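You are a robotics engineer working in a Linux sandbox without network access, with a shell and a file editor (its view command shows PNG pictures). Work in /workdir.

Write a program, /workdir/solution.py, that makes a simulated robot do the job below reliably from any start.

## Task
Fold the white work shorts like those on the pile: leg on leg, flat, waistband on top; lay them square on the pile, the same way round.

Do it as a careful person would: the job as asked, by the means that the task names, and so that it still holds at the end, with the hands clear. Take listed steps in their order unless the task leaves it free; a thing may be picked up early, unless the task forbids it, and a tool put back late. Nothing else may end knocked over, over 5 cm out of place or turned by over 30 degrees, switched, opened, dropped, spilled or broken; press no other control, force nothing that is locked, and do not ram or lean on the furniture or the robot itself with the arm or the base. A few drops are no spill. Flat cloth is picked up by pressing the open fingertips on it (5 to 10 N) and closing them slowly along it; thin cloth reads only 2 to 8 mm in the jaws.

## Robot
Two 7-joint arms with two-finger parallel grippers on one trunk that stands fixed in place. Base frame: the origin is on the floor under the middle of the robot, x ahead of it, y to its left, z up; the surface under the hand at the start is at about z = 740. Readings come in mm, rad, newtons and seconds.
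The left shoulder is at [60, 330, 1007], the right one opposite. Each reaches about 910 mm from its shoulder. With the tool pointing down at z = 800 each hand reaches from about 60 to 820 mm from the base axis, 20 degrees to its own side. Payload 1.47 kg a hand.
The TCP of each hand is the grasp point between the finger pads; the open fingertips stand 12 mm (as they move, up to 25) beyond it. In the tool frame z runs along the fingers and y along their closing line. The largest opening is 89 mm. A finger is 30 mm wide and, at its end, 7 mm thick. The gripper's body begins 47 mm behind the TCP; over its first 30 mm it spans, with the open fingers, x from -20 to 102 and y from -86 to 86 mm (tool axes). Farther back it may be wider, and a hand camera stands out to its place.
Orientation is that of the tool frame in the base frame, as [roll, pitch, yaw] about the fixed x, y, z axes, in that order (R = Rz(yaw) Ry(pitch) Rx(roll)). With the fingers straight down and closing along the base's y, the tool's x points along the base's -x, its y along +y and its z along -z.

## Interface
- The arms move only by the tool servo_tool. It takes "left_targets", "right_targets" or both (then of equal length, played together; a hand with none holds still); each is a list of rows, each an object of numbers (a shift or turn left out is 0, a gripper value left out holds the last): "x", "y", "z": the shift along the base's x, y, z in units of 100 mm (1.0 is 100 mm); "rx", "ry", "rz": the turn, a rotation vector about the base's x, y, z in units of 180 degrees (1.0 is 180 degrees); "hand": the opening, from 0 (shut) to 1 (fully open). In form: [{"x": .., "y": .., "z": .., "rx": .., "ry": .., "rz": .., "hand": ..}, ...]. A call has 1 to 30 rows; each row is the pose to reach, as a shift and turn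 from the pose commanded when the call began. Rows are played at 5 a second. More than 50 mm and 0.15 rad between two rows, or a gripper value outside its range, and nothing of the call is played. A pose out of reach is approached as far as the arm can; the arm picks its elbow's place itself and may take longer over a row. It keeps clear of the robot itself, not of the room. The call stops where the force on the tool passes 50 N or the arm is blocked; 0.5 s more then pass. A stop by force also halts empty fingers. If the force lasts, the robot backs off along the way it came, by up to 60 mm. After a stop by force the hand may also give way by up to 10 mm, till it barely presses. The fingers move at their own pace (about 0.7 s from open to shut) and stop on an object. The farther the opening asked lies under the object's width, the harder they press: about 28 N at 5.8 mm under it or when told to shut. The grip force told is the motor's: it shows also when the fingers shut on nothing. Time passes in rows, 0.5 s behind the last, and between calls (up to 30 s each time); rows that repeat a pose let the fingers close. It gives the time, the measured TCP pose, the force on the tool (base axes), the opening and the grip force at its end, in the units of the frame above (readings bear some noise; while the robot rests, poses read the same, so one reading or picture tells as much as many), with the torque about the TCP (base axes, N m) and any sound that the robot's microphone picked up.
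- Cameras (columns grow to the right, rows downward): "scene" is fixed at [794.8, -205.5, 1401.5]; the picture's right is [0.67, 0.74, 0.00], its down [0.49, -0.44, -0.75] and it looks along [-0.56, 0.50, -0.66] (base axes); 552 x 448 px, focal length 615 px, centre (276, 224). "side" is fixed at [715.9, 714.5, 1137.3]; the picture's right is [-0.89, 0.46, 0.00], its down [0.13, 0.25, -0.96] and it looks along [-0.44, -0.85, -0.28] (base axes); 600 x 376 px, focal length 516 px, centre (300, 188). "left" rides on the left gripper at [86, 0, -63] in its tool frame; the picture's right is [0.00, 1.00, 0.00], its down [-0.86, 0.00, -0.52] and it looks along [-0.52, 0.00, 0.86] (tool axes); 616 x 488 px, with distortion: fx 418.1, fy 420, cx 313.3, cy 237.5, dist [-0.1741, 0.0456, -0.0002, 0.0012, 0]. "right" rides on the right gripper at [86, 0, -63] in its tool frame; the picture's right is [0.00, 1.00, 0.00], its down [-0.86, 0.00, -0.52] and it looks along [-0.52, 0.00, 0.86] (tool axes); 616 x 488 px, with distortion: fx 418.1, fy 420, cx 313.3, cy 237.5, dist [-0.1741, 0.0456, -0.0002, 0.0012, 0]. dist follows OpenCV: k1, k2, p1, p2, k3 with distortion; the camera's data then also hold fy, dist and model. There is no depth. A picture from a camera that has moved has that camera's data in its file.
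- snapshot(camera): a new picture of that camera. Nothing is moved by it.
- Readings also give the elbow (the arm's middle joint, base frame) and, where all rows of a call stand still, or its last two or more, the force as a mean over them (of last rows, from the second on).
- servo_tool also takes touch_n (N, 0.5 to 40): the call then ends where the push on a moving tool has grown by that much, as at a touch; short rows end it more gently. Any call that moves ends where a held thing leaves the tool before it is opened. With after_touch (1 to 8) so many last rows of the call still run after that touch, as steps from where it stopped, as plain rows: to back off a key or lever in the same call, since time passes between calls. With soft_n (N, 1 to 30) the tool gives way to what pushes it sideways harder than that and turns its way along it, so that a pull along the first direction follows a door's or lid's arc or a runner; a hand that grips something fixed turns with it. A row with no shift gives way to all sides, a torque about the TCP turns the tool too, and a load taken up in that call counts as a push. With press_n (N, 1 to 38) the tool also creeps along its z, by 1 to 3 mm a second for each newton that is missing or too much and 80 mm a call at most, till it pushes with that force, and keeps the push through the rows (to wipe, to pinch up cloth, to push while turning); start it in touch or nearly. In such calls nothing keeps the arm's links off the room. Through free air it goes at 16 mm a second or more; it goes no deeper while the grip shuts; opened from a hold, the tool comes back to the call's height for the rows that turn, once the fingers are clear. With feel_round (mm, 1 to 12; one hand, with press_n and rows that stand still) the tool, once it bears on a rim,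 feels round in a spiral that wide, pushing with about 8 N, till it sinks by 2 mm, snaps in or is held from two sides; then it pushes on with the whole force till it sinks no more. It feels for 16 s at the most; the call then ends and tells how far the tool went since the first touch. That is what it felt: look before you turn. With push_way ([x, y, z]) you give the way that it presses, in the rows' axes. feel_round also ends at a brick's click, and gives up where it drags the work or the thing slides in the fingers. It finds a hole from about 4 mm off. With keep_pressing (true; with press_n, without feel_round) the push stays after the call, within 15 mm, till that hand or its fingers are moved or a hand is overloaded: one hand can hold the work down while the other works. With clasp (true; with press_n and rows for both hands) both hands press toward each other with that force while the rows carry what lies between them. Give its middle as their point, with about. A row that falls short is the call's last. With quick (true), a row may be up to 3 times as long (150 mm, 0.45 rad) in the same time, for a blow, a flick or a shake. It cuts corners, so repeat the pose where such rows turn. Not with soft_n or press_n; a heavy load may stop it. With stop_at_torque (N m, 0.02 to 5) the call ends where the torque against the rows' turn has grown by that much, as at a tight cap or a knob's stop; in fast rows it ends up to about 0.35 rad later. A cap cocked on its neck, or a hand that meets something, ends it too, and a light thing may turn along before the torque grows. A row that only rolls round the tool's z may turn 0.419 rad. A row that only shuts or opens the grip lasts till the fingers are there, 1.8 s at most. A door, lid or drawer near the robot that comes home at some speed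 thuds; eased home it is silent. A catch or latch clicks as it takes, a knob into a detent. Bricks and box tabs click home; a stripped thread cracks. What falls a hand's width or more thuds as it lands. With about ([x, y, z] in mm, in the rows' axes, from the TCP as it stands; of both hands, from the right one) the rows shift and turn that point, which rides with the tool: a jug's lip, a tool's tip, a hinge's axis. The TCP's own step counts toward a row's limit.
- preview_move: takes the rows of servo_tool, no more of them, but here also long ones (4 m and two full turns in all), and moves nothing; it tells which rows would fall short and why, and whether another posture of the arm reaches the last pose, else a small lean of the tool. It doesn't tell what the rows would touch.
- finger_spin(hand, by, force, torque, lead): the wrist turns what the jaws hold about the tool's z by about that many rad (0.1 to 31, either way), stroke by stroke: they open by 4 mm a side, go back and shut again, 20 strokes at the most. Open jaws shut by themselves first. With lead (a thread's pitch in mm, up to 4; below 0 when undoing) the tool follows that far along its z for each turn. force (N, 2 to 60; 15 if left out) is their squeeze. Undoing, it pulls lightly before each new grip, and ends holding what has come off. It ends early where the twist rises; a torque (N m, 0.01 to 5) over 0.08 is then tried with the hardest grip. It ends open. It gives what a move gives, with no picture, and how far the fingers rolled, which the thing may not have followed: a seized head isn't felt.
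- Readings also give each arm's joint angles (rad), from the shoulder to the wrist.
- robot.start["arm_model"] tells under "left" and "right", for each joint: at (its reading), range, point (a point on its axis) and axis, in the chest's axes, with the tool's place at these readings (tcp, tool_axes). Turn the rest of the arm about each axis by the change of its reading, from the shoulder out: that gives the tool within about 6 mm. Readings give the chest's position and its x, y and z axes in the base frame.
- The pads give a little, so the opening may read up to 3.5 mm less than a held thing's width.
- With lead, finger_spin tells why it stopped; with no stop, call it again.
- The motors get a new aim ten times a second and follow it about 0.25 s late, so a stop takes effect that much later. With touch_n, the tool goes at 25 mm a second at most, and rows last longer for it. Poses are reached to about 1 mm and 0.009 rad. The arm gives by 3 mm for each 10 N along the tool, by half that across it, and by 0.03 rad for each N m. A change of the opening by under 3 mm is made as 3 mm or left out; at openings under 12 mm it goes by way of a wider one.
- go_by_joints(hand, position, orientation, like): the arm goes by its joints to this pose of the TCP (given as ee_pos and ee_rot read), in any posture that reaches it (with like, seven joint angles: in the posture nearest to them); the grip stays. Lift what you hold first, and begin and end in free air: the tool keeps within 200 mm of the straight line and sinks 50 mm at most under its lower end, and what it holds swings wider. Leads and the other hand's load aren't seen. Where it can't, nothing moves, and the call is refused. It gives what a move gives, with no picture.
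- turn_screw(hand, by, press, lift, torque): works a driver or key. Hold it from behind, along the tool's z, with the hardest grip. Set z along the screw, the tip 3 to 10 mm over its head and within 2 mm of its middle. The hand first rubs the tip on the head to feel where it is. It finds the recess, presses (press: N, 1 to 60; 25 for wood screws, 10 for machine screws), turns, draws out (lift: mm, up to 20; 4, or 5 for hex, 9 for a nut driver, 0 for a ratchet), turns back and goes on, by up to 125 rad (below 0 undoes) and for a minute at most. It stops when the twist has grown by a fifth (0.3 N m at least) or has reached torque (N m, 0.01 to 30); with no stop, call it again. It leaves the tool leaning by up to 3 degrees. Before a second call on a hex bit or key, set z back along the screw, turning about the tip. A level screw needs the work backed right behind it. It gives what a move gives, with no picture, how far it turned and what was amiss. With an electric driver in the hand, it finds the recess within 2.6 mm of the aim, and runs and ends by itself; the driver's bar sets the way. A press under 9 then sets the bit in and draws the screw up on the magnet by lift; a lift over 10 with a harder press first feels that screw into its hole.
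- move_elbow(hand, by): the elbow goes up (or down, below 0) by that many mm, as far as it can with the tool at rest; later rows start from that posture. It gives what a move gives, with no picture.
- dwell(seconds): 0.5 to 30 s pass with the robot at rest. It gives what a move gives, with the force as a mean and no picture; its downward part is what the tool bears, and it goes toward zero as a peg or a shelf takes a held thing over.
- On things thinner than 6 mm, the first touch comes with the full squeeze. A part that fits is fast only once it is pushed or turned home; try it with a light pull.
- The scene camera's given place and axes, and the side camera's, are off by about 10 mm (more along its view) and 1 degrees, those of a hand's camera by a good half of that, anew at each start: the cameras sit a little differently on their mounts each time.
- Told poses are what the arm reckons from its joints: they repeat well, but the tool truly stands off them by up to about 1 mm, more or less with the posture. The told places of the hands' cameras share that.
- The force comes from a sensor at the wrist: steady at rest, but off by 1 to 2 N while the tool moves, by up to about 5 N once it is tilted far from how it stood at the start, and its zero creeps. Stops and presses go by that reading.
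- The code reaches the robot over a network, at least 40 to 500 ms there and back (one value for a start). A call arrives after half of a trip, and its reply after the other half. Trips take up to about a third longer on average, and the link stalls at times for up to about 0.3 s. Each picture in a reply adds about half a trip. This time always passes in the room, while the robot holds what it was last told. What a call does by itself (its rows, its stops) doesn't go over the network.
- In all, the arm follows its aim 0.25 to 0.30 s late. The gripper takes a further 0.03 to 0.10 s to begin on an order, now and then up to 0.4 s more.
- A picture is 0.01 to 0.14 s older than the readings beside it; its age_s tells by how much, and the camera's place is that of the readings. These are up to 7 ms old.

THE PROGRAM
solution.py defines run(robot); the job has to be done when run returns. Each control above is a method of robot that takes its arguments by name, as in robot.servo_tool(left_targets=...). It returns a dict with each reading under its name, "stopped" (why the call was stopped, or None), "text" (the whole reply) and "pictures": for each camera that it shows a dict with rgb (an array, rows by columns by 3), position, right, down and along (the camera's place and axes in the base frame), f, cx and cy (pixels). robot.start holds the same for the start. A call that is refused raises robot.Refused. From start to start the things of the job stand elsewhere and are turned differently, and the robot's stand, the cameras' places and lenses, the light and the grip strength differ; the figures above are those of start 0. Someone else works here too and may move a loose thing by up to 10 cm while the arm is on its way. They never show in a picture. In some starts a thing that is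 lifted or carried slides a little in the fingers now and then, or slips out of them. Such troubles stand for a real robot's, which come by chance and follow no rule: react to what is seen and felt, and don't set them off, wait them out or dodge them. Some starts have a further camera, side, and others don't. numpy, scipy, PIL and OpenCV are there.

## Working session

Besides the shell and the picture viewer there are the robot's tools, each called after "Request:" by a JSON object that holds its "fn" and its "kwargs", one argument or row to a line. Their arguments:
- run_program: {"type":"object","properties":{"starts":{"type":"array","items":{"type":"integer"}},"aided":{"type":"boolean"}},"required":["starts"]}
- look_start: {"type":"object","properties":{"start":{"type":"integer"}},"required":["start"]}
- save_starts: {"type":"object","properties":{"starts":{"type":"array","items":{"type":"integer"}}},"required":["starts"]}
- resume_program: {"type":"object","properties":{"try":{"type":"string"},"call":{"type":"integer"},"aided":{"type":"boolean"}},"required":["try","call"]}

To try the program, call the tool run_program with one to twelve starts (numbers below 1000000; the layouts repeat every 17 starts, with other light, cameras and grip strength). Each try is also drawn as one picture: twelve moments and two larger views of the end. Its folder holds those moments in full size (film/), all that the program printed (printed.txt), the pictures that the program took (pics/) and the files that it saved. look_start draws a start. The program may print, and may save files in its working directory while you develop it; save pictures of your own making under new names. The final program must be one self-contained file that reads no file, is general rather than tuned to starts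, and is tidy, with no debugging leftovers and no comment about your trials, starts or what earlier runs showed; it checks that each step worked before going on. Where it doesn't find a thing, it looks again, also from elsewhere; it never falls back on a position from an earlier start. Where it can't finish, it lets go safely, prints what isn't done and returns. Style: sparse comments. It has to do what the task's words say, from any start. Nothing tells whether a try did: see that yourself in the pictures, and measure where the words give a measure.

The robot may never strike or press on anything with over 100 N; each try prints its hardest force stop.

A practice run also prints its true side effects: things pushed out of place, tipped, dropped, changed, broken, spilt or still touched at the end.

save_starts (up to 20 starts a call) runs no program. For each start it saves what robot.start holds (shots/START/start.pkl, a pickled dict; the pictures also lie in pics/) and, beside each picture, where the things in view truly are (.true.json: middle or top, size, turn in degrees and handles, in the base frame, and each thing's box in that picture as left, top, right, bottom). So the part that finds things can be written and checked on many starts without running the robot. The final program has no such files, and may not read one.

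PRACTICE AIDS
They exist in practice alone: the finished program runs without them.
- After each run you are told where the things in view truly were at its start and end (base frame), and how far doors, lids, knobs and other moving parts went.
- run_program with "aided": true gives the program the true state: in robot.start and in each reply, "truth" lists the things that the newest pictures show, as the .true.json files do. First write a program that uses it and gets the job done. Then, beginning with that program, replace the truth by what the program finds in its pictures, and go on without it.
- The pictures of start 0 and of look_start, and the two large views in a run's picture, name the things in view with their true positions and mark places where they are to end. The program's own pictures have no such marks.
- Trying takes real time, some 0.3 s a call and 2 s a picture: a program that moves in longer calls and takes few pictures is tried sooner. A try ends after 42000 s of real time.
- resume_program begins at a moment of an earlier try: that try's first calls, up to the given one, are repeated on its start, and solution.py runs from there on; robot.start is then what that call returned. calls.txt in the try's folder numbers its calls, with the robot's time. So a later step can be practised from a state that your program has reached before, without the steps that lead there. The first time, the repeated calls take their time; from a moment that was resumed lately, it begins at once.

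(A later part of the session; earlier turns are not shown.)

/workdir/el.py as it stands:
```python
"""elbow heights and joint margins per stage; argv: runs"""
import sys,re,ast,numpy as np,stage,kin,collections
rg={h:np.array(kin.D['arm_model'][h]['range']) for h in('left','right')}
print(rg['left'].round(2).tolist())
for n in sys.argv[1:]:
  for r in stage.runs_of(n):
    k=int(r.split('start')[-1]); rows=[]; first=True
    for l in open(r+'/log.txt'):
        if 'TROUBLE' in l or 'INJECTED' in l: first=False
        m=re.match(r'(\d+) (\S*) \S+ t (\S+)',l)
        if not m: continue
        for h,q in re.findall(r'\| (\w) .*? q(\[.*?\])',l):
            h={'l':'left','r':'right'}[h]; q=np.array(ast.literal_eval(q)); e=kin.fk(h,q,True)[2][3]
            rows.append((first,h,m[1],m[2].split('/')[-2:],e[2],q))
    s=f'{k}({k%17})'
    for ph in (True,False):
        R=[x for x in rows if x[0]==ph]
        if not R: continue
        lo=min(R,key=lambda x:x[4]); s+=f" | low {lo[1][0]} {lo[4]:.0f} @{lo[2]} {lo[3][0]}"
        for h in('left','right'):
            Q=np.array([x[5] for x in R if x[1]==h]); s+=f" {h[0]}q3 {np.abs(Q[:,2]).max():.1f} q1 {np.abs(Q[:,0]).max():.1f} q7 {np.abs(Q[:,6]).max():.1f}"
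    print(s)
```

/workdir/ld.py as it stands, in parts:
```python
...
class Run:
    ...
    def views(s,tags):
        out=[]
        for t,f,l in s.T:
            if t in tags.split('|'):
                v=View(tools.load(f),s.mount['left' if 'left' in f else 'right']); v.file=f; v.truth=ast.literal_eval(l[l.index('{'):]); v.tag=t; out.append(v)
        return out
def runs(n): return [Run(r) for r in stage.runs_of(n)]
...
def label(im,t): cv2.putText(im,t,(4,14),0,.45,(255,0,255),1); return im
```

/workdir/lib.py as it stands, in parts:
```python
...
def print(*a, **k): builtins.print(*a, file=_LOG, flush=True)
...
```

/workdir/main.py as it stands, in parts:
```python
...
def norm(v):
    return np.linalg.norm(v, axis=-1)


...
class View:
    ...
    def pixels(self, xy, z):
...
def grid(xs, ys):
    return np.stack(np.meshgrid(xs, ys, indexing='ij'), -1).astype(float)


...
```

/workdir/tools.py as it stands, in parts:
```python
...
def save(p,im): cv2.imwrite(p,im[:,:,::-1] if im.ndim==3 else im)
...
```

View /workdir/pics/s1.png

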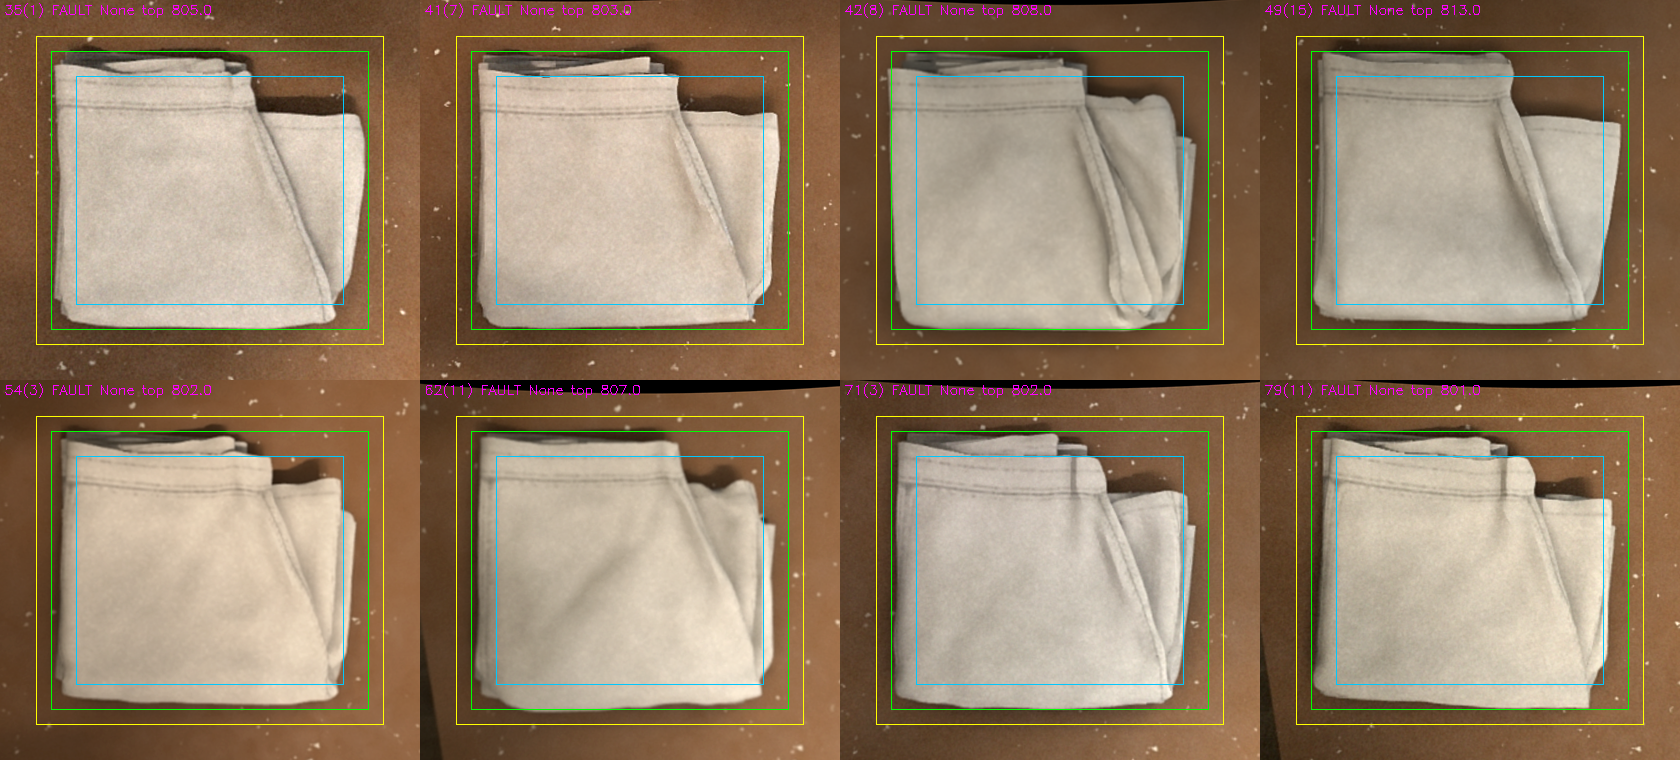

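```bash
cd /workdir && python3 el.py 012 2>&1 | cut -c1-220 | head -30; grep -n "   !" runs/012_start36/log.txt | grep -v touch | cut -c1-300 | head; grep -n "take_second" runs/012_start36/log.txt | head -50 | cut -c1-250
```

```text
[[-3.05, 3.05], [-2.02, 2.06], [-3.05, 3.05], [-0.05, 3.16], [-3.05, 3.05], [-1.66, 3.11], [-3.05, 3.05]]
35(1) | low r 1036 @85 fold_leg_on_leg lq3 0.7 q1 1.0 q7 2.3 rq3 0.8 q1 0.9 q7 2.3
36(2) | low r 1015 @71 take_second_corner lq3 2.2 q1 2.7 q7 1.7 rq3 1.9 q1 1.6 q7 3.1 | low r 1065 @307 take_second_corner lq3 2.3 q1 2.8 q7 2.5 rq3 0.2 q1 0.7 q7 2.4
41(7) | low r 1036 @70 fold_leg_on_leg lq3 0.8 q1 1.0 q7 2.3 rq3 0.4 q1 0.8 q7 2.2
42(8) | low r 1066 @48 take_second_corner lq3 0.5 q1 1.0 q7 2.1 rq3 1.1 q1 0.9 q7 2.6
44(10) | low r 1097 @53 spread lq3 0.7 q1 1.0 q7 1.9 rq3 0.4 q1 0.9 q7 2.5 | low l 1112 @107 throw_down lq3 2.2 q1 2.8 q7 1.9 rq3 0.0 q1 0.6 q7 0.6
47(13) | low r 976 @67 fold_leg_on_leg lq3 0.6 q1 0.8 q7 2.4 rq3 0.4 q1 0.6 q7 2.3 | low l 975 @102 spread lq3 2.6 q1 2.9 q7 2.6 rq3 0.0 q1 0.6 q7 0.6
49(15) | low r 1064 @111 fold lq3 0.8 q1 0.9 q7 2.0 rq3 0.4 q1 1.2 q7 2.7
54(3) | low l 1064 @36 take_first_corner lq3 0.6 q1 1.0 q7 2.4 rq3 0.9 q1 0.8 q7 2.0
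55(4) | low r 1197 @48 take_second_corner lq3 0.7 q1 0.6 q7 2.0 rq3 0.1 q1 0.7 q7 2.4 | low l 1149 @55 spread lq3 0.8 q1 1.9 q7 1.9 rq3 0.3 q1 0.7 q7 2.3
62(11) | low l 1065 @37 take_first_corner lq3 0.6 q1 0.8 q7 2.3 rq3 1.2 q1 1.3 q7 2.0 | low l 1064 @84 take_first_corner lq3 0.9 q1 0.8 q7 2.5 rq3 0.9 q1 0.8 q7 2.1
71(3) | low r 1064 @82 fold_leg_on_leg lq3 1.0 q1 0.9 q7 2.6 rq3 0.6 q1 0.8 q7 2.2
79(11) | low r 1035 @83 fold_leg_on_leg lq3 1.1 q1 0.9 q7 2.6 rq3 0.5 q1 0.8 q7 2.3
82:   ! left hand out of reach, approached as far as the arm can: row 1
93:   ! left hand out of reach, approached as far as the arm can: row 1
104:   ! right hand out of reach, approached as far as the arm can: row 1 (row 1: joint 7 at its end (1 is at the shoulder); short by 1.0 mm and 0.052 rad)
553:   ! left hand out of reach, approached as far as the arm can: row 1
62:40 take_second_corner/trail servo t 66.3 real 405 | l [614, 242, 889] [1.1, -0.0, -0.0] F1.0 w3.2 e[215, 302, 1259] q[0.2, 0.4, -0.0, 1.8, 0.0, 1.0, 1.2]
63:41 take_second_corner/trail servo t 73.2 real 596 | l [593, 129, 1084] [0.64, -0.02, -0.04] F1.9 w3.2 e[206, 290, 1264] q[0.2, 0.4, 0.2, 1.2, -0.0, 1.5, 1.0]
64:42 take_second_corner/trail servo t 75.7 real 670 | l [592, 373, 880] [0.65, -0.24, -0.44] F1.0 w3.2 e[253, 384, 1227] q[-0.3, 0.6, 0.1, 1.5, 0.3, 1.4, 0.3]
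66:43 spread/take_second_corner go_by t 78.8 real 763 | r [552, 36, 1100] [0.64, 0.29, 0.22] F0.4 w88.7 e[145, -268, 1286] q[0.6, 0.2, 0.0, 1.6, -0.0, 1.0, 0.0]
67:44 spread/take_second_corner servo t 80.9 real 826 | r [553, 38, 1101] [0.65, 0.29, 0.21] F0.4 w88.7 e[146, -266, 1285] q[0.6, 0.2, 0.0, 1.5, -0.0, 1.1, 0.0]
68:snap take_second_corner ('right',) {'own_corners': [[478.0, 43.0, 742.0], [462.0, 83.0, 760.0], [567.0, 217.0, 813.0], [596.0, 350.0, 854.0]], 'neck': [526.0, 237.0, 810.0], 'lies_open': 0.21, 'top_z': 879.0, 'corners': [[420.0, 203.0, 751.0], [51
70:46 spread/take_second_corner go_by t 84.0 real 915 | r [369, -450, 1150] [-0.0, 0.5, 0.0] F0.4 w88.7 e[-94, -234, 1243] q[-0.6, -0.8, 0.0, 2.4, 0.3, 1.2, -0.6]
71:47 spread/take_second_corner servo t 85.5 real 966 | r [371, -450, 1149] [0.0, 0.5, 0.0] F0.5 w88.7 e[-93, -234, 1244] q[-0.6, -0.8, 0.0, 2.4, 0.3, 1.2, -0.6]
72:48 take_second_corner/trail servo t 93.1 real 1301 | l [551, 101, 1122] [1.12, 0.0, -0.01] F2.1 w3.2 e[195, 316, 1272] q[-0.2, 0.3, 0.8, 1.3, -0.2, 1.6, 1.7]
73:49 take_second_corner/trail servo t 96.7 real 1462 | l [594, 371, 879] [1.12, -0.25, -0.43] F0.8 w3.2 e[240, 454, 1208] q[-0.8, 0.7, 0.7, 1.5, -0.0, 1.4, 1.0]
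75:50 spread/take_second_corner go_by t 99.8 real 1612 | r [554, 35, 1101] [0.64, 0.29, 0.22] F0.5 w88.7 e[145, -268, 1285] q[0.6, 0.2, 0.0, 1.6, 0.0, 1.0, 0.0]
76:51 spread/take_second_corner servo t 101.9 real 1691 | r [552, 39, 1100] [0.65, 0.29, 0.22] F0.4 w88.7 e[144, -268, 1286] q[0.6, 0.2, 0.0, 1.6, -0.0, 1.0, -0.0]
77:snap take_second_corner ('right',) {'own_corners': [[443.0, 70.0, 742.0], [460.0, 86.0, 755.0], [657.0, 240.0, 794.0], [602.0, 354.0, 850.0]], 'neck': [615.0, 227.0, 801.0], 'lies_open': 0.2, 'top_z': 878.0, 'corners': [[412.0, 208.0, 752.0], [474
79:53 spread/take_second_corner go_by t 105.1 real 1791 | r [370, -450, 1150] [-0.0, 0.5, -0.0] F0.5 w88.7 e[-94, -233, 1242] q[-0.6, -0.8, 0.0, 2.4, 0.3, 1.2, -0.6]
80:54 spread/take_second_corner servo t 106.5 real 1837 | r [370, -449, 1151] [0.0, 0.5, 0.0] F0.3 w88.7 e[-94, -233, 1242] q[-0.6, -0.8, 0.0, 2.4, 0.3, 1.2, -0.6]
81:55 take_second_corner/trail move_ t 107.9 real 1886 | l [594, 371, 880] [1.12, -0.24, -0.43] F1.1 w3.2 e[251, 398, 1224] q[-0.4, 0.6, 0.2, 1.5, 0.3, 1.4, 0.8]
83:56 take_second_corner/trail servo t 115.1 real 2104 | l [551, 100, 1121] [0.27, -0.0, -0.0] F2.4 w3.2 e[200, 317, 1270] q[-0.2, 0.4, 0.8, 1.3, -0.3, 1.6, 0.9]
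84:57 take_second_corner/trail servo t 118.1 real 2244 | l [592, 374, 879] [0.28, -0.24, -0.44] F1.1 w3.2 e[236, 464, 1206] q[-0.8, 0.7, 0.8, 1.5, -0.1, 1.4, 0.2]
86:58 spread/take_second_corner go_by t 121.2 real 2382 | r [553, 36, 1102] [0.64, 0.29, 0.21] F0.3 w88.7 e[145, -268, 1285] q[0.6, 0.2, 0.0, 1.6, -0.0, 1.0, 0.0]
87:59 spread/take_second_corner servo t 123.4 real 2459 | r [553, 38, 1100] [0.64, 0.29, 0.21] F0.4 w88.7 e[146, -267, 1285] q[0.6, 0.2, 0.0, 1.5, -0.0, 1.0, 0.0]
88:snap take_second_corner ('right',) {'own_corners': [[482.0, 41.0, 742.0], [486.0, 78.0, 758.0], [471.0, 269.0, 790.0], [593.0, 349.0, 858.0]], 'neck': [476.0, 310.0, 767.0], 'lies_open': 0.23, 'top_z': 874.0, 'corners': [[471.0, 50.0, 743.0], [527
90:61 spread/take_second_corner go_by t 127.2 real 2614 | r [371, -450, 1150] [0.0, 0.5, 0.0] F0.3 w88.7 e[-94, -234, 1243] q[-0.6, -0.8, 0.0, 2.4, 0.3, 1.2, -0.6]
91:62 spread/take_second_corner servo t 128.7 real 2661 | r [370, -449, 1150] [0.0, 0.5, 0.0] F0.6 w88.7 e[-94, -233, 1243] q[-0.6, -0.8, 0.0, 2.4, 0.3, 1.2, -0.6]
92:63 take_second_corner/trail move_ t 130.1 real 2709 | l [592, 373, 880] [0.28, -0.24, -0.44] F1.2 w3.2 e[244, 424, 1221] q[-0.6, 0.6, 0.4, 1.5, 0.1, 1.4, 0.1]
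94:64 take_second_corner/trail servo t 137.7 real 2924 | l [551, 102, 1122] [0.88, -0.0, -0.0] F1.9 w2.9 e[154, 196, 1255] q[-1.9, -0.5, 1.9, 1.2, 0.5, 1.7, 1.0]
95:65 take_second_corner/trail servo t 140.4 real 3006 | l [593, 372, 879] [0.87, -0.24, -0.44] F1.2 w2.9 e[287, 275, 1192] q[-2.7, -0.8, 2.2, 1.5, 0.9, 1.7, 0.2]
97:66 spread/take_second_corner go_by t 142.7 real 3063 | r [553, 39, 1101] [0.64, 0.29, 0.21] F1.1 w88.7 e[147, -267, 1285] q[0.6, 0.2, 0.0, 1.5, -0.0, 1.1, 0.0]
98:67 spread/take_second_corner servo t 144.1 real 3100 | r [553, 36, 1101] [0.64, 0.29, 0.22] F0.6 w88.7 e[144, -270, 1286] q[0.6, 0.2, 0.0, 1.6, -0.0, 1.0, 0.0]
99:snap take_second_corner ('right',) {'own_corners': [[451.0, 69.0, 742.0], [472.0, 84.0, 760.0], [601.0, 212.0, 807.0], [599.0, 352.0, 852.0]], 'neck': [558.0, 220.0, 802.0], 'lies_open': 0.21, 'top_z': 876.0, 'corners': [[422.0, 125.0, 767.0], [48
101:69 take_second_corner/take go_by t 149.6 real 3263 | r [492, 46, 892] [3.52, -0.0, -0.0] F0.3 w88.7 e[211, -251, 1251] q[0.4, 0.4, 0.4, 1.7, -0.2, 1.0, -2.7]
102:70 take_second_corner/take servo t 154.5 real 3405 | r [491, 44, 892] [3.52, -0.0, 0.0] F0.3 w48.7 e[108, -124, 1216] q[1.6, 0.7, -1.1, 1.7, 0.7, 1.2, 3.1]
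103:71 take_second_corner/take servo t 156.0 real 3447 | r [490, 46, 888] [3.23, 0.01, -0.0] F0.5 w48.7 e[90, -34, 1024] q[1.6, 1.6, -1.9, 1.6, 1.5, 1.9, 3.1]
106:= TROUBLE take_second_corner the cloth is out of reach
470:299 take_second_corner/trail servo t 576.2 real 7437 | l [384, 290, 889] [0.1, -0.0, 0.01] F1.4 w3.5 e[-1, 328, 1298] q[0.0, -0.4, 0.1, 2.7, 0.0, 0.9, 0.2]
471:300 take_second_corner/trail servo t 583.8 real 7518 | l [480, 100, 1144] [-2.07, 0.0, -0.0] F1.9 w3.5 e[116, 300, 1298] q[0.5, 0.0, 0.0, 1.5, 0.0, 1.6, -1.6]
472:301 take_second_corner/trail servo t 587.7 real 7559 | l [593, 373, 878] [-2.07, -0.25, -0.44] F1.3 w3.5 e[260, 366, 1224] q[-0.1, 0.6, -0.1, 1.5, 0.4, 1.4, -2.5]
474:302 spread/take_second_corner go_by t 590.0 real 7585 | r [553, 37, 1100] [0.64, 0.28, 0.21] F1.1 w88.7 e[146, -266, 1285] q[0.6, 0.2, 0.0, 1.5, -0.0, 1.0, 0.0]
475:303 spread/take_second_corner servo t 591.4 real 7601 | r [552, 36, 1102] [0.64, 0.29, 0.21] F1.1 w88.7 e[144, -268, 1286] q[0.6, 0.2, 0.0, 1.6, -0.0, 1.0, 0.0]
476:snap take_second_corner ('right',) {'own_corners': [[396.0, 113.0, 741.0], [315.0, 0.0, 750.0], [641.0, 202.0, 743.0], [609.0, 259.0, 780.0]], 'neck': [594.0, 152.0, 742.0], 'lies_open': 0.31, 'top_z': 874.0, 'corners': [[308.0, -2.0, 760.0], [39
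478:305 take_second_corner/take go_by t 595.2 real 7647 | r [659, 99, 892] [-1.47, 0.02, 0.3] F1.2 w88.7 e[295, -204, 1138] q[0.5, 0.9, 0.2, 0.9, 0.1, 1.1, 2.0]
479:306 take_second_corner/take servo t 596.6 real 7664 | r [659, 99, 891] [-1.46, 0.02, 0.3] F1.1 w48.7 e[296, -204, 1137] q[0.5, 0.9, 0.2, 0.9, 0.1, 1.1, 2.0]
480:307 take_second_corner/take servo t 598.0 real 7685 | r [659, 106, 785] [-1.47, -0.03, 0.27] F1.1 w48.7 e[312, -186, 1074] q[0.5, 1.2, 0.2, 0.8, 0.1, 1.1, 2.0]
481:308 take_second_corner/take servo t 600.0 real 7713 | r [659, 106, 769] [-1.47, -0.03, 0.27] F2.7 w48.7 e[313, -185, 1067] q[0.5, 1.2, 0.2, 0.8, 0.1, 1.0, 2.0]
482:309 take_second_corner/take servo t 602.2 real 7750 | r [660, 108, 771] [-1.47, -0.02, 0.27] F6.9 w4.1 e[313, -186, 1070] q[0.5, 1.2, 0.2, 0.8, 0.1, 1.0, 2.0]
484:= take_second_corner -1.57
533:346 take_second_corner/trail servo t 673.4 real 8190 | l [734, 187, 887] [1.57, 0.03, -0.01] F0.9 w3.5 e[309, 274, 1160] q[0.2, 0.9, -0.0, 1.0, 0.0, 1.2, 1.8]
534:347 take_second_corner/trail servo t 680.3 real 8278 | l [588, 102, 1112] [0.65, 0.0, -0.01] F2.3 w3.5 e[211, 274, 1257] q[0.3, 0.4, 0.1, 1.1, -0.1, 1.6, 1.1]
535:348 take_second_corner/trail servo t 683.7 real 8322 | l [592, 371, 880] [0.64, -0.24, -0.43] F1.2 w3.5 e[253, 378, 1228] q[-0.3, 0.6, 0.0, 1.5, 0.3, 1.4, 0.3]
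537:349 spread/take_second_corner go_by t 686.7 real 8363 | r [553, 35, 1102] [0.64, 0.29, 0.22] F1.2 w88.7 e[145, -269, 1286] q[0.6, 0.2, 0.0, 1.6, -0.0, 1.0, 0.0]
538:350 spread/take_second_corner servo t 688.8 real 8392 | r [553, 39, 1100] [0.65, 0.29, 0.21] F1.3 w88.7 e[147, -266, 1285] q[0.6, 0.2, 0.0, 1.5, -0.0, 1.0, 0.0]
```

```bash
cd /workdir && sed -n 1,64p runs/012_start36/log.txt | cut -c1-330 | grep -v survey; cat ld.py; ls runs/012_start36/pics | head -40
```

```text
left [396.8, 237.8, 1111.9]
= table_edge 242.0
= mount_error [-3.86, 3.5, 0.15, 2.36, -3.17, -4.74]
= mount_error [1.49, 0.97, 11.54, 4.41, 4.08, -1.93]
= table_edge 244.0
= find_pile [[502.82, 600.39, -0.35], 0.95]
= find_pile [[562.18, 191.17, 0.01], 0.3]
snap locate_pile ('left',) {'own_corners': [[482.0, 198.0, 741.0], [507.0, 83.0, 741.0], [617.0, 87.0, 745.0], [618.0, 238.0, 743.0]], 'neck': [564.0, 123.0, 741.0], 'lies_open': 0.19, 'top_z': 859.0, 'corners': [[411.0, 145.0, 743.0], [556.0, 63.0, 748.0], [662.0, 157.0, 750.0], [548.0, 324.0, 742.0]], 'pile': [([509.0, 604.0, 
= find_pile [[504.7, 602.58, -0.35], 0.99]
= locate_pile None
= locate_shorts True
variant FAULT None
23 spread/find_first_corner go_by t 41.1 real 116 | l [474, 202, 1171] [-0.3, 0.34, -0.1] F0.2 w88.7 e[-5, 348, 1297] q[0.3, -0.4, 0.0, 2.0, 0.0, 1.2, -0.0]
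24 spread/find_first_corner servo t 42.5 real 119 | l [474, 203, 1170] [-0.3, 0.34, -0.11] F0.4 w88.7 e[-5, 348, 1297] q[0.3, -0.4, 0.0, 2.0, 0.0, 1.2, -0.0] | r [370, -450, 1150] [0.0, 0.5, 0.0] F0.3 w88.7 e[-94, -233, 1243] q[-0.6, -0.8, 0.0, 2.4, 0.3, 1.2, -0.6]
snap find_first_corner ('left',) {'own_corners': [[482.0, 198.0, 741.0], [507.0, 83.0, 741.0], [617.0, 87.0, 745.0], [618.0, 238.0, 743.0]], 'neck': [564.0, 123.0, 741.0], 'lies_open': 0.19, 'top_z': 859.0, 'corners': [[411.0, 145.0, 743.0], [556.0, 63.0, 748.0], [662.0, 157.0, 750.0], [548.0, 324.0, 742.0]], 'pile': []}
= waist_corners [[0.27, [628.55, 247.41], [-0.5, -0.86], [-0.86, 0.51]], [0.15, [447.0, 86.32], [0.91, 0.42], [-0.6, 0.8]], [0.0, [628.55, 247.41], [-0.86, 0.51], [-0.5, -0.86]], [0.0, [447.0, 86.32], [-0.6, 0.8], [0.91, 0.42]]]
26 find_first_corner/inspect go_by t 44.8 real 126 | l [571, 256, 940] [-0.15, 0.36, -0.05] F0.4 w88.7 e[103, 324, 1301] q[0.2, -0.0, -0.1, 2.3, -0.0, 0.5, 0.0]
27 find_first_corner/inspect servo t 46.1 real 128 | l [571, 256, 942] [-0.14, 0.36, -0.06] F0.1 w88.7 e[102, 324, 1302] q[0.2, -0.0, -0.1, 2.3, 0.0, 0.5, 0.0] | r [370, -450, 1149] [0.0, 0.5, 0.0] F0.5 w88.7 e[-94, -233, 1243] q[-0.6, -0.8, 0.0, 2.4, 0.3, 1.2, -0.6]
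snap inspect ('left',) {'own_corners': [[482.0, 198.0, 741.0], [507.0, 83.0, 741.0], [617.0, 87.0, 745.0], [618.0, 238.0, 743.0]], 'neck': [564.0, 123.0, 741.0], 'lies_open': 0.19, 'top_z': 859.0, 'corners': [[411.0, 145.0, 743.0], [556.0, 63.0, 748.0], [662.0, 157.0, 750.0], [548.0, 324.0, 742.0]], 'pile': [([509.0, 604.0, 764.
= waist_corners [[0.87, [626.18, 244.63], [-0.43, -0.9], [-0.85, 0.52]], [0.2, [555.48, 270.35], [-0.96, 0.28], [0.08, 1.0]], [0.2, [555.48, 270.35], [0.08, 1.0], [-0.96, 0.28]], [0.05, [551.64, 319.6], [0.25, -0.97], [-1.0, -0.08]], [0.02, [626.18, 244.63], [-0.85, 0.52], [-0.43, -0.9]], [0.01, [551.64, 319.6], [-1.0, -0.08], [
= inspect [[0.87, [626.18, 244.63], [-0.43, -0.9], [-0.85, 0.52]], [0.02, [626.18, 244.63], [-0.85, 0.52], [-0.43, -0.9]]]
29 find_first_corner/inspect go_by t 48.6 real 135 | l [397, 117, 941] [-0.57, 0.31, -0.19] F0.2 w88.7 e[-57, 277, 1276] q[-0.2, -0.6, 0.7, 2.6, 0.6, 0.7, -0.5]
30 find_first_corner/inspect servo t 50.0 real 139 | l [398, 117, 941] [-0.56, 0.31, -0.19] F0.4 w88.7 e[-57, 277, 1275] q[-0.2, -0.6, 0.7, 2.6, 0.6, 0.7, -0.5] | r [370, -450, 1150] [0.0, 0.5, 0.0] F0.4 w88.7 e[-94, -233, 1243] q[-0.6, -0.8, 0.0, 2.4, 0.3, 1.2, -0.6]
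snap inspect ('left',) {'own_corners': [[482.0, 198.0, 741.0], [507.0, 83.0, 741.0], [617.0, 87.0, 745.0], [618.0, 238.0, 743.0]], 'neck': [564.0, 123.0, 741.0], 'lies_open': 0.19, 'top_z': 859.0, 'corners': [[411.0, 145.0, 743.0], [556.0, 63.0, 748.0], [662.0, 157.0, 750.0], [548.0, 324.0, 742.0]], 'pile': []}
= waist_corners [[0.11, [447.18, 86.04], [0.79, 0.61], [-0.62, 0.78]], [0.0, [447.18, 86.04], [-0.62, 0.78], [0.79, 0.61]]]
= inspect [[0.11, [447.18, 86.04], [0.79, 0.61], [-0.62, 0.78]], [0.0, [447.18, 86.04], [-0.62, 0.78], [0.79, 0.61]]]
32 find_first_corner/inspect go_by t 53.1 real 149 | l [568, 252, 941] [-0.15, 0.36, -0.05] F0.4 w88.7 e[101, 323, 1302] q[0.1, -0.0, 0.1, 2.3, 0.0, 0.5, 0.0]
33 find_first_corner/inspect servo t 55.2 real 155 | l [569, 255, 940] [-0.15, 0.36, -0.05] F0.2 w88.7 e[102, 323, 1302] q[0.1, -0.0, 0.1, 2.3, 0.0, 0.5, -0.0] | r [370, -450, 1150] [0.0, 0.5, 0.0] F0.4 w88.7 e[-94, -233, 1243] q[-0.6, -0.8, 0.0, 2.4, 0.3, 1.2, -0.6]
snap inspect ('left',) {'own_corners': [[482.0, 198.0, 741.0], [507.0, 83.0, 741.0], [617.0, 87.0, 745.0], [618.0, 238.0, 743.0]], 'neck': [564.0, 123.0, 741.0], 'lies_open': 0.19, 'top_z': 859.0, 'corners': [[411.0, 145.0, 743.0], [556.0, 63.0, 748.0], [662.0, 157.0, 750.0], [548.0, 324.0, 742.0]], 'pile': [([509.0, 604.0, 764.
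= waist_corners [[0.76, [626.19, 244.54], [-0.46, -0.89], [-0.84, 0.54]], [0.08, [554.96, 269.24], [-0.89, 0.46], [0.1, 0.99]], [0.06, [554.96, 269.24], [0.1, 0.99], [-0.89, 0.46]], [0.04, [552.1, 319.44], [0.23, -0.97], [-1.0, -0.08]], [0.01, [626.19, 244.54], [-0.84, 0.54], [-0.46, -0.89]], [0.01, [552.1, 319.44], [-1.0, -0.08
= inspect [[0.76, [626.19, 244.54], [-0.46, -0.89], [-0.84, 0.54]], [0.01, [626.19, 244.54], [-0.84, 0.54], [-0.46, -0.89]]]
= find_first_corner [[626.19, 244.54], [-0.46, -0.89], [-0.84, 0.54]]
35 take_first_corner/take go_by t 58.3 real 163 | l [615, 242, 892] [1.1, -0.0, 0.0] F0.2 w88.7 e[214, 303, 1260] q[0.2, 0.4, -0.0, 1.8, 0.0, 1.0, 1.2]
36 take_first_corner/take servo t 59.7 real 166 | l [615, 241, 892] [1.09, -0.0, 0.0] F0.2 w48.7 e[214, 303, 1260] q[0.2, 0.4, -0.0, 1.8, 0.0, 1.0, 1.2]
37 take_first_corner/take servo t 61.1 real 181 | l [615, 242, 786] [1.09, -0.0, -0.0] F0.9 w48.7 e[253, 296, 1231] q[0.2, 0.5, -0.0, 1.8, 0.0, 0.8, 1.2]
38 take_first_corner/take servo t 63.0 real 263 | l [615, 242, 769] [1.09, 0.0, 0.0] F2.8 w49.3 e[260, 294, 1224] q[0.2, 0.6, -0.0, 1.9, 0.0, 0.7, 1.2]
39 take_first_corner/take servo t 64.8 real 343 | l [614, 241, 769] [1.1, 0.01, -0.0] F6.1 w3.2 e[259, 294, 1225] q[0.2, 0.6, -0.0, 1.9, 0.0, 0.7, 1.2]
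= take None
= take_first_corner 1.57
40 take_second_corner/trail servo t 66.3 real 405 | l [614, 242, 889] [1.1, -0.0, -0.0] F1.0 w3.2 e[215, 302, 1259] q[0.2, 0.4, -0.0, 1.8, 0.0, 1.0, 1.2]
41 take_second_corner/trail servo t 73.2 real 596 | l [593, 129, 1084] [0.64, -0.02, -0.04] F1.9 w3.2 e[206, 290, 1264] q[0.2, 0.4, 0.2, 1.2, -0.0, 1.5, 1.0]
42 take_second_corner/trail servo t 75.7 real 670 | l [592, 373, 880] [0.65, -0.24, -0.44] F1.0 w3.2 e[253, 384, 1227] q[-0.3, 0.6, 0.1, 1.5, 0.3, 1.4, 0.3]
import re, ast, json, numpy as np, cv2, stage, tools
from main import *
class Run:
    def __init__(s,r):
        s.r=r; s.k=int(r.split('start')[-1]); s.log=open(r+'/log.txt').read(); s.T=stage.tagged(r)
        m=[np.array(ast.literal_eval(x)) for x in re.findall(r'= mount_error (.*)',s.log)]
        s.mount=dict(zip(HANDS,m)); s.job=j=Job.__new__(Job)
        j.edge=float(re.findall(r'= table_edge (.*)',s.log)[1]); j.pile=np.array(ast.literal_eval(re.findall(r'= find_pile (.*)',s.log)[2])[0])
        s.var=' '.join(re.findall(r'variant (.*)',s.log))
    def views(s,tags):
        out=[]
        for t,f,l in s.T:
            if t in tags.split('|'):
                v=View(tools.load(f),s.mount['left' if 'left' in f else 'right']); v.file=f; v.truth=ast.literal_eval(l[l.index('{'):]); v.tag=t; out.append(v)
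        return out
def runs(n): return [Run(r) for r in stage.runs_of(n)]
def patch(views,origin,ax,xs,ys,z=748,norm_=True):
    P=origin+grid(xs,ys)@np.array(ax); out=np.zeros(P.shape[:2]+(3,),np.uint8); best=np.full(P.shape[:2],1e9)
    for v in views:
        uv=v.pixels(P,z).astype(np.float32); im=cv2.remap(v.data['rgb'],uv[...,0],uv[...,1],cv2.INTER_CUBIC)
        if norm_: im=np.clip(im*(225/np.percentile(v.data['rgb'],99)),0,255).astype(np.uint8)
        c=np.hypot(uv[...,0]-308,uv[...,1]-200)+1e4*(v.sample(v.clear(),P,z)<.5); k=c<best; out[k]=im[k]; best=np.minimum(best,c)
    return out
def label(im,t): cv2.putText(im,t,(4,14),0,.45,(255,0,255),1); return im
000_left.json
000_left.png
000_right.json
000_right.png
000_scene.json
000_scene.png
000_side.json
000_side.png
009_left.json
009_left.png
010_right.json
010_right.png
015_left.json
015_left.png
016_right.json
016_right.png
021_left.json
021_left.png
022_right.json
022_right.png
028_left.json
028_left.png
032_left.json
032_left.png
035_left.json
035_left.png
039_left.json
039_left.png
043_left.json
043_left.png
058_right.json
058_right.png
068_right.json
068_right.png
079_right.json
079_right.png
089_right.json
089_right.png
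107_left.json
107_left.png
```

View /workdir/runs/012_start36/film.png

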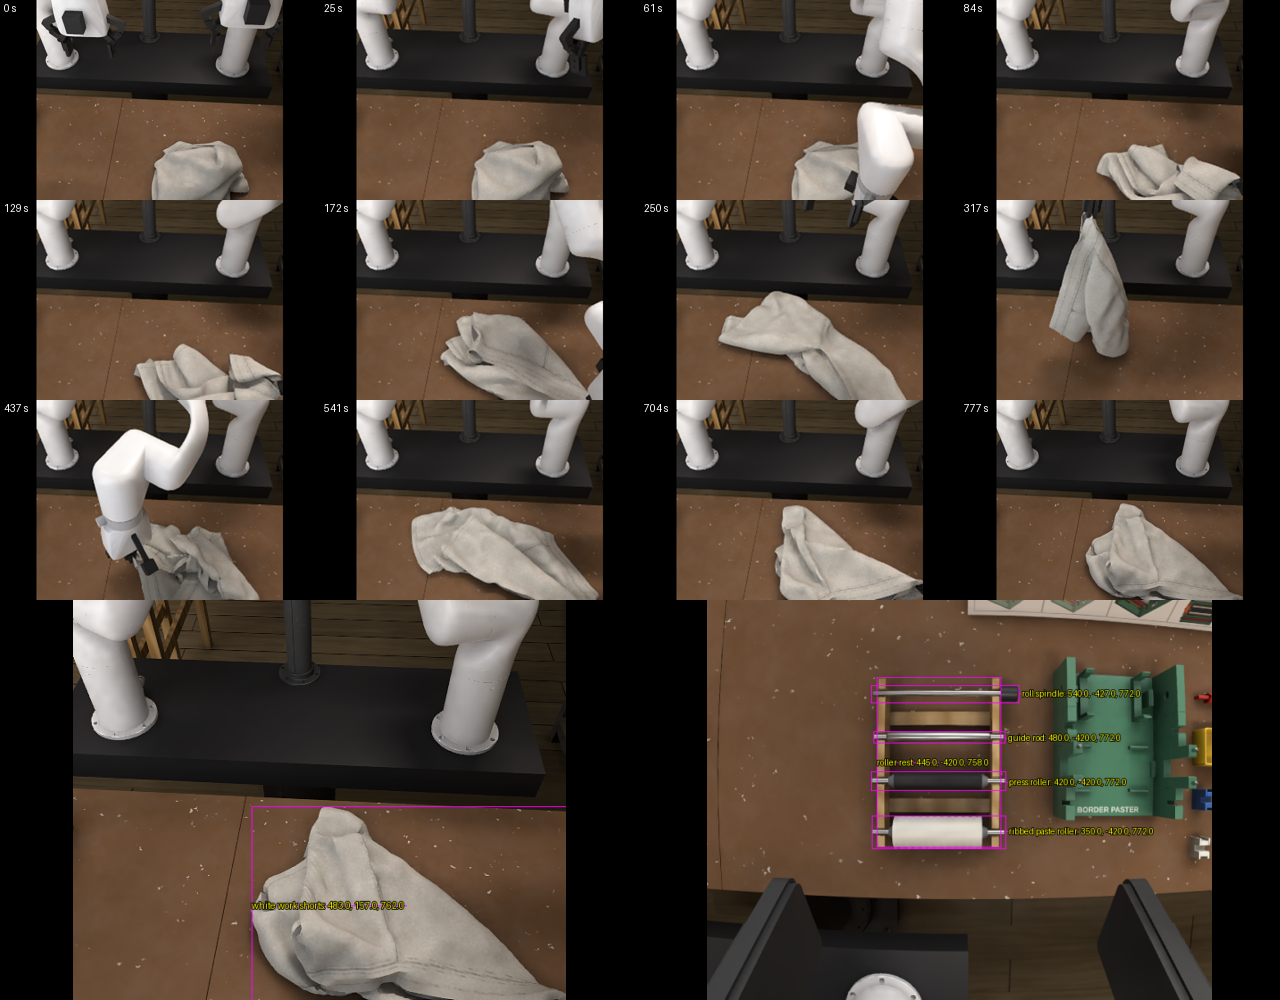

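```bash
cd /workdir && cat > sc.py <<'E'
import sys
from ld import *
# views by tag with true corners; argv: run tag starts...
ims=[]
for R in runs(sys.argv[1]):
    if len(sys.argv)>3 and str(R.k) not in sys.argv[3:]: continue
    for v in R.views(sys.argv[2])[:int(__import__('os').environ.get('N',8))]:
        im=np.ascontiguousarray(v.data['rgb']).copy(); im=np.clip(im*(235/np.percentile(im,99)),0,255).astype(np.uint8)
        for i,c in enumerate((v.truth.get('own_corners') or [])+[v.truth.get('neck')]):
            if c is None: continue
            u=v.pixels(np.array(c[:2]),c[2]).astype(int); cv2.circle(im,tuple(map(int,u)),6,[(0,255,255),(0,255,255),(255,0,0),(0,255,0),(255,255,0)][i],2); cv2.putText(im,f"{'hhWWn'[i]}{i} {c[2]:.0f}",(int(u[0])+6,int(u[1])),0,.45,(255,0,255),1)
        ims.append(label(im,f"{R.k} {v.tag} {v.file[-14:]}"))
tools.save('pics/s1.png',tools.grid(ims,4,480,380))
E
N=4 python3 sc.py 012 take_second_corner 36 44 71 79
```

```text
(no output)
```

View /workdir/pics/s1.png

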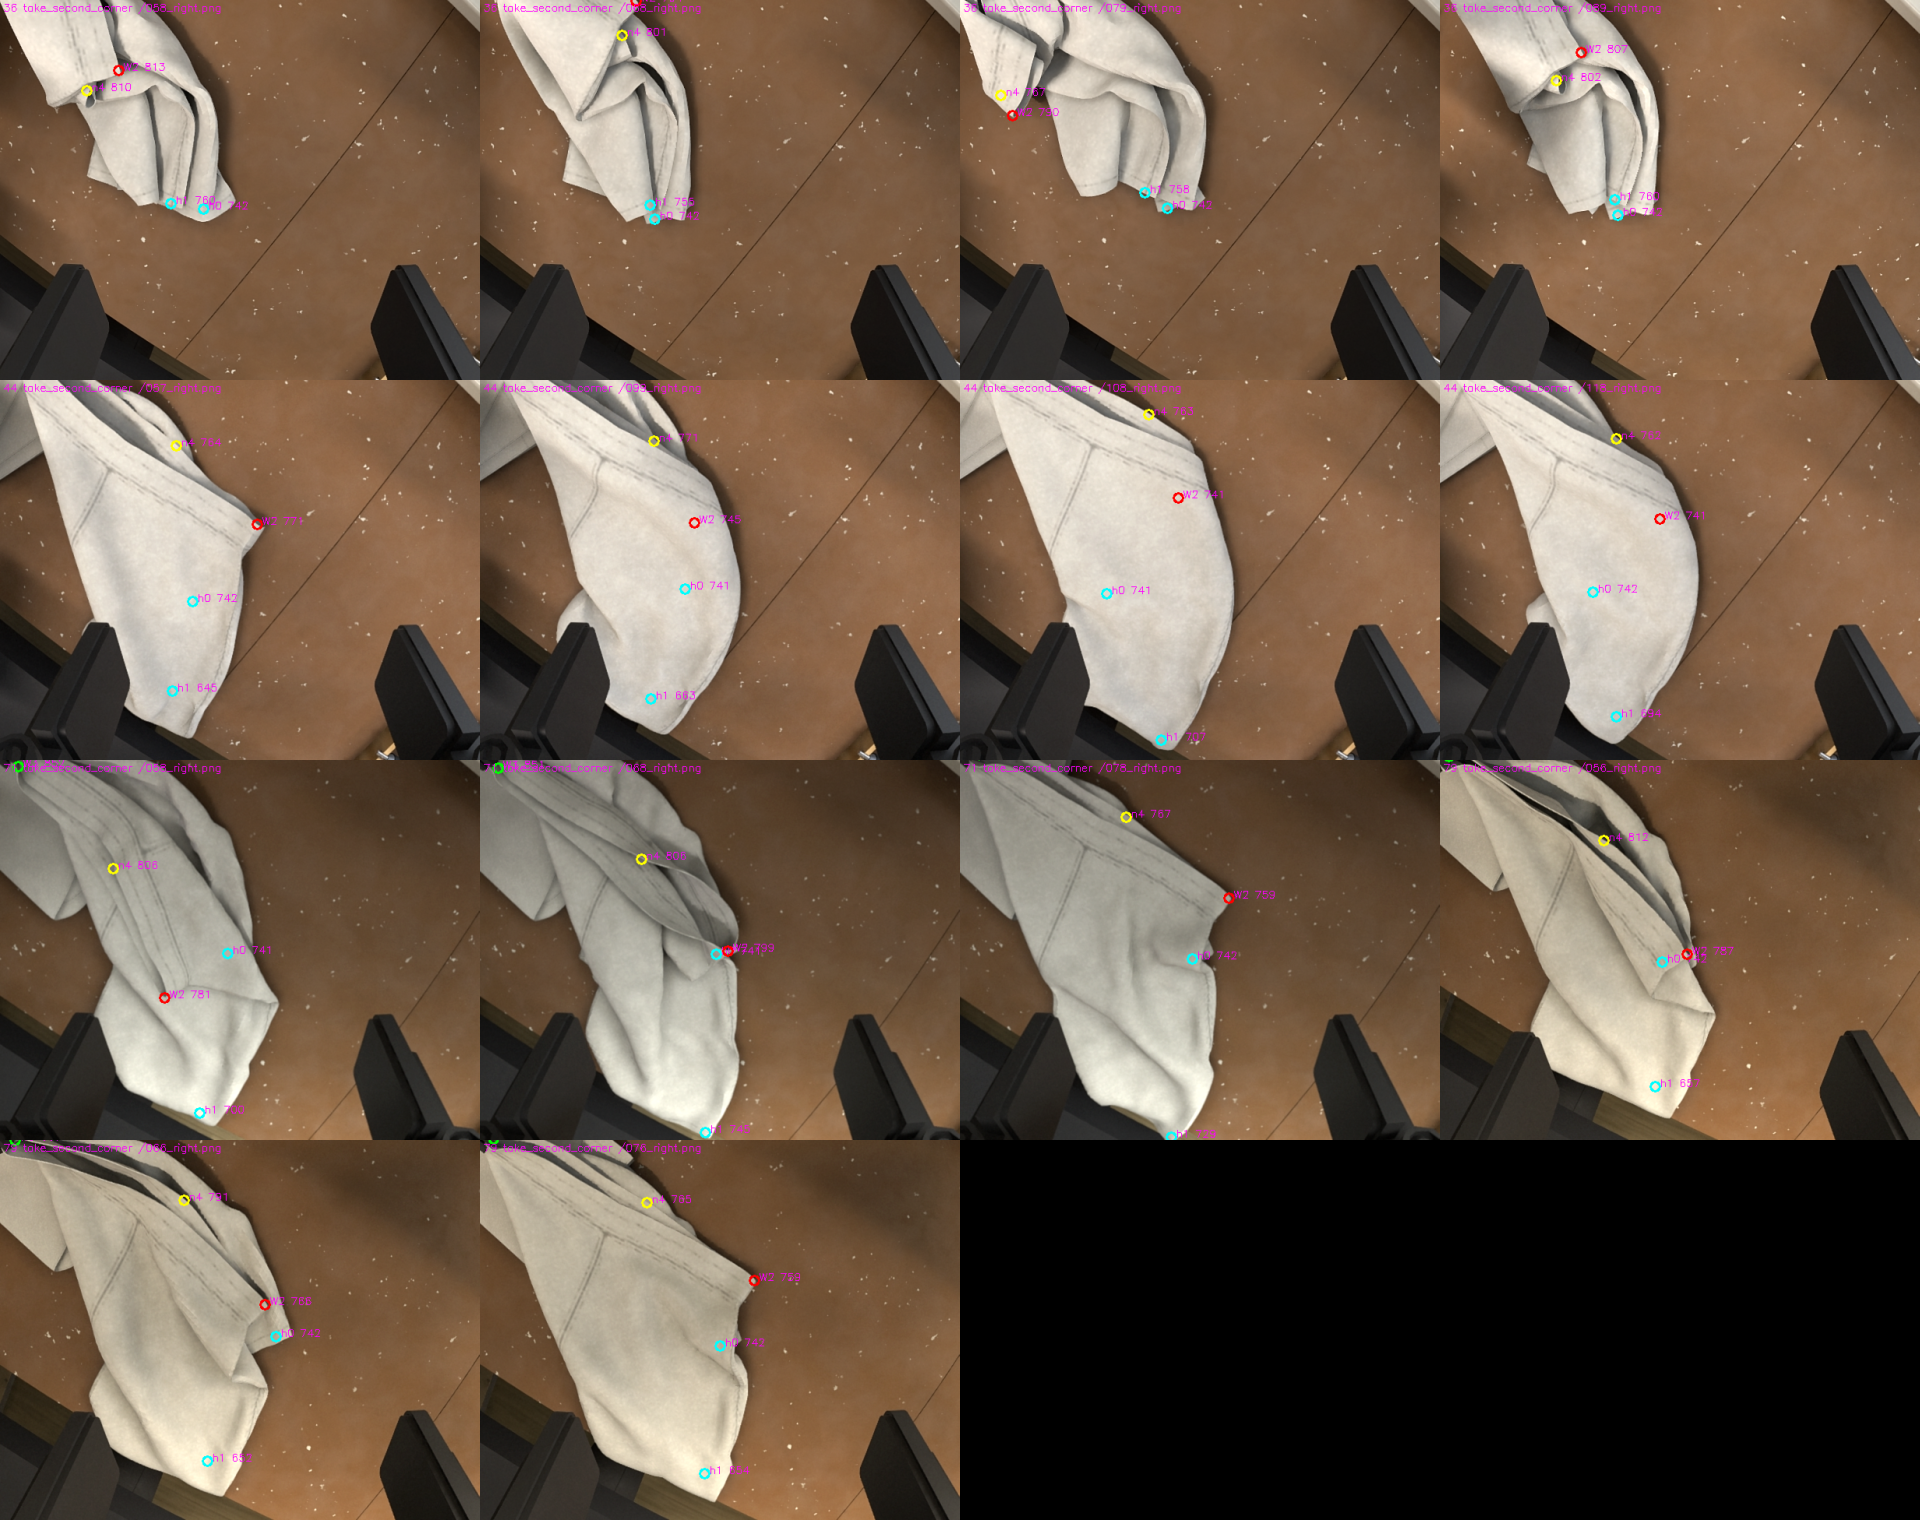

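```bash
cd /workdir && ls runs | sed 's/_start.*//' | sort | uniq -c | tr '\n' ' '; cat > q1.py <<'E'
import glob,re,ast,numpy as np
for r in sorted(glob.glob('runs/0*_start*')):
    try: L=open(r+'/log.txt').read().split('\n')
    except: continue
    out=[]
    for l in L:
        if re.match(r'snap (take_second|second)',l) and 'own_corners' in l:
            t=ast.literal_eval(l[l.index('{'):]); C=np.array(t['own_corners'])
            out.append(f"{np.linalg.norm(C[2]-C[3]):.0f}/z{C[2,2]:.0f}/{t['lies_open']:.2f}")
        if l.startswith('= take_second_corner'): out.append('OK')
    if out: print(r[5:],int(r.split('start')[-1])%17,' '.join(out[:7]))
E
python3 q1.py | tail -n 64 | cut -c1-150
```

```text
      1 002       1 003       3 004      12 005      12 006      12 007      12 008      12 009      12 010      12 011      12 012 008_start0 0 332/z749/0.46 OK
008_start1 1 323/z748/0.48 OK
008_start11 11 334/z758/0.52 OK
008_start13 13 324/z756/0.48 OK
008_start14 14 308/z742/0.33 OK
008_start15 15 301/z749/0.32 282/z752/0.32 176/z757/0.32
008_start16 16 330/z755/0.45 OK
008_start2 2 329/z745/0.50 OK
008_start3 3 219/z749/0.33 231/z745/0.33 OK
008_start6 6 299/z758/0.30 OK
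008_start7 7 329/z758/0.43 OK
008_start8 8 333/z753/0.42 OK
009_start0 0 315/z746/0.47 OK
009_start1 1 322/z747/0.48 OK
009_start11 11 337/z766/0.48 OK
009_start13 13 332/z768/0.45 OK
009_start14 14 323/z768/0.46 OK
009_start15 15 326/z750/0.49 OK
009_start16 16 327/z761/0.39 OK
009_start2 2 320/z765/0.43 OK
009_start3 3 332/z769/0.53 OK
009_start6 6 329/z756/0.48 OK
009_start7 7 316/z777/0.44 336/z754/0.42 OK
009_start8 8 317/z750/0.46 OK
010_start17 0 312/z759/0.46 OK
010_start18 1 304/z743/0.41 OK
010_start19 2 320/z759/0.43 OK
010_start20 3 309/z745/0.41 OK
010_start21 4 304/z742/0.42 OK
010_start22 5 317/z773/0.42 OK
010_start25 8 310/z765/0.44 OK
010_start26 9 316/z761/0.46 OK
010_start27 10 321/z765/0.43 OK
010_start32 15 322/z767/0.44 OK
010_start33 16 324/z769/0.40 OK
011_start23 6 315/z749/0.46 OK
011_start24 7 316/z775/0.45 OK
011_start29 12 296/z741/0.46 OK
011_start30 13 316/z773/0.37 OK 94/z741/0.33 109/z741/0.30 104/z741/0.29 71/z744/0.33 54/z745/0.33
011_start31 14 325/z766/0.47 OK 261/z743/0.27 258/z741/0.27 OK 300/z742/0.29 222/z742/0.29
011_start34 0 312/z744/0.45 OK 232/z743/0.47 213/z741/0.42 225/z741/0.46 283/z759/0.38 268/z758/0.38
011_start37 3 321/z764/0.45 340/z759/0.51 OK
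011_start38 4 305/z741/0.43 OK 116/z772/0.32 125/z749/0.43 158/z744/0.45 228/z746/0.51 241/z749/0.48
011_start39 5 326/z765/0.44 OK
011_start43 9 310/z770/0.45 OK 103/z757/0.41 113/z796/0.36 336/z855/0.36 OK
011_start45 11 342/z765/0.45 OK 253/z779/0.32 225/z748/0.31 200/z766/0.36
011_start50 16 322/z769/0.39 OK
012_start35 1 313/z759/0.43 OK
012_start36 2 142/z813/0.21 138/z794/0.20 161/z790/0.23 147/z807/0.21 75/z743/0.31 OK 91/z774/0.29
012_start41 7 324/z765/0.46 OK
012_start42 8 314/z757/0.47 OK
012_start44 10 319/z771/0.42 OK 289/z745/0.44 276/z741/0.48 288/z741/0.42 279/z741/0.46 108/z775/0.27
012_start47 13 323/z774/0.40 OK 255/z852/0.44 263/z850/0.47 245/z850/0.45 239/z851/0.43
012_start49 15 319/z771/0.44 OK
012_start54 3 336/z767/0.51 OK
012_start55 4 320/z760/0.41 OK 231/z763/0.36
012_start62 11 339/z764/0.49 OK 323/z744/0.43 352/z750/0.42 OK
012_start71 3 325/z781/0.47 337/z799/0.44 340/z759/0.49 OK
012_start79 11 345/z787/0.44 339/z766/0.46 341/z759/0.45 OK
```

```bash
cd /workdir && N=8 python3 sc.py 012 shake_out 47 44
```

```text
(no output)
```

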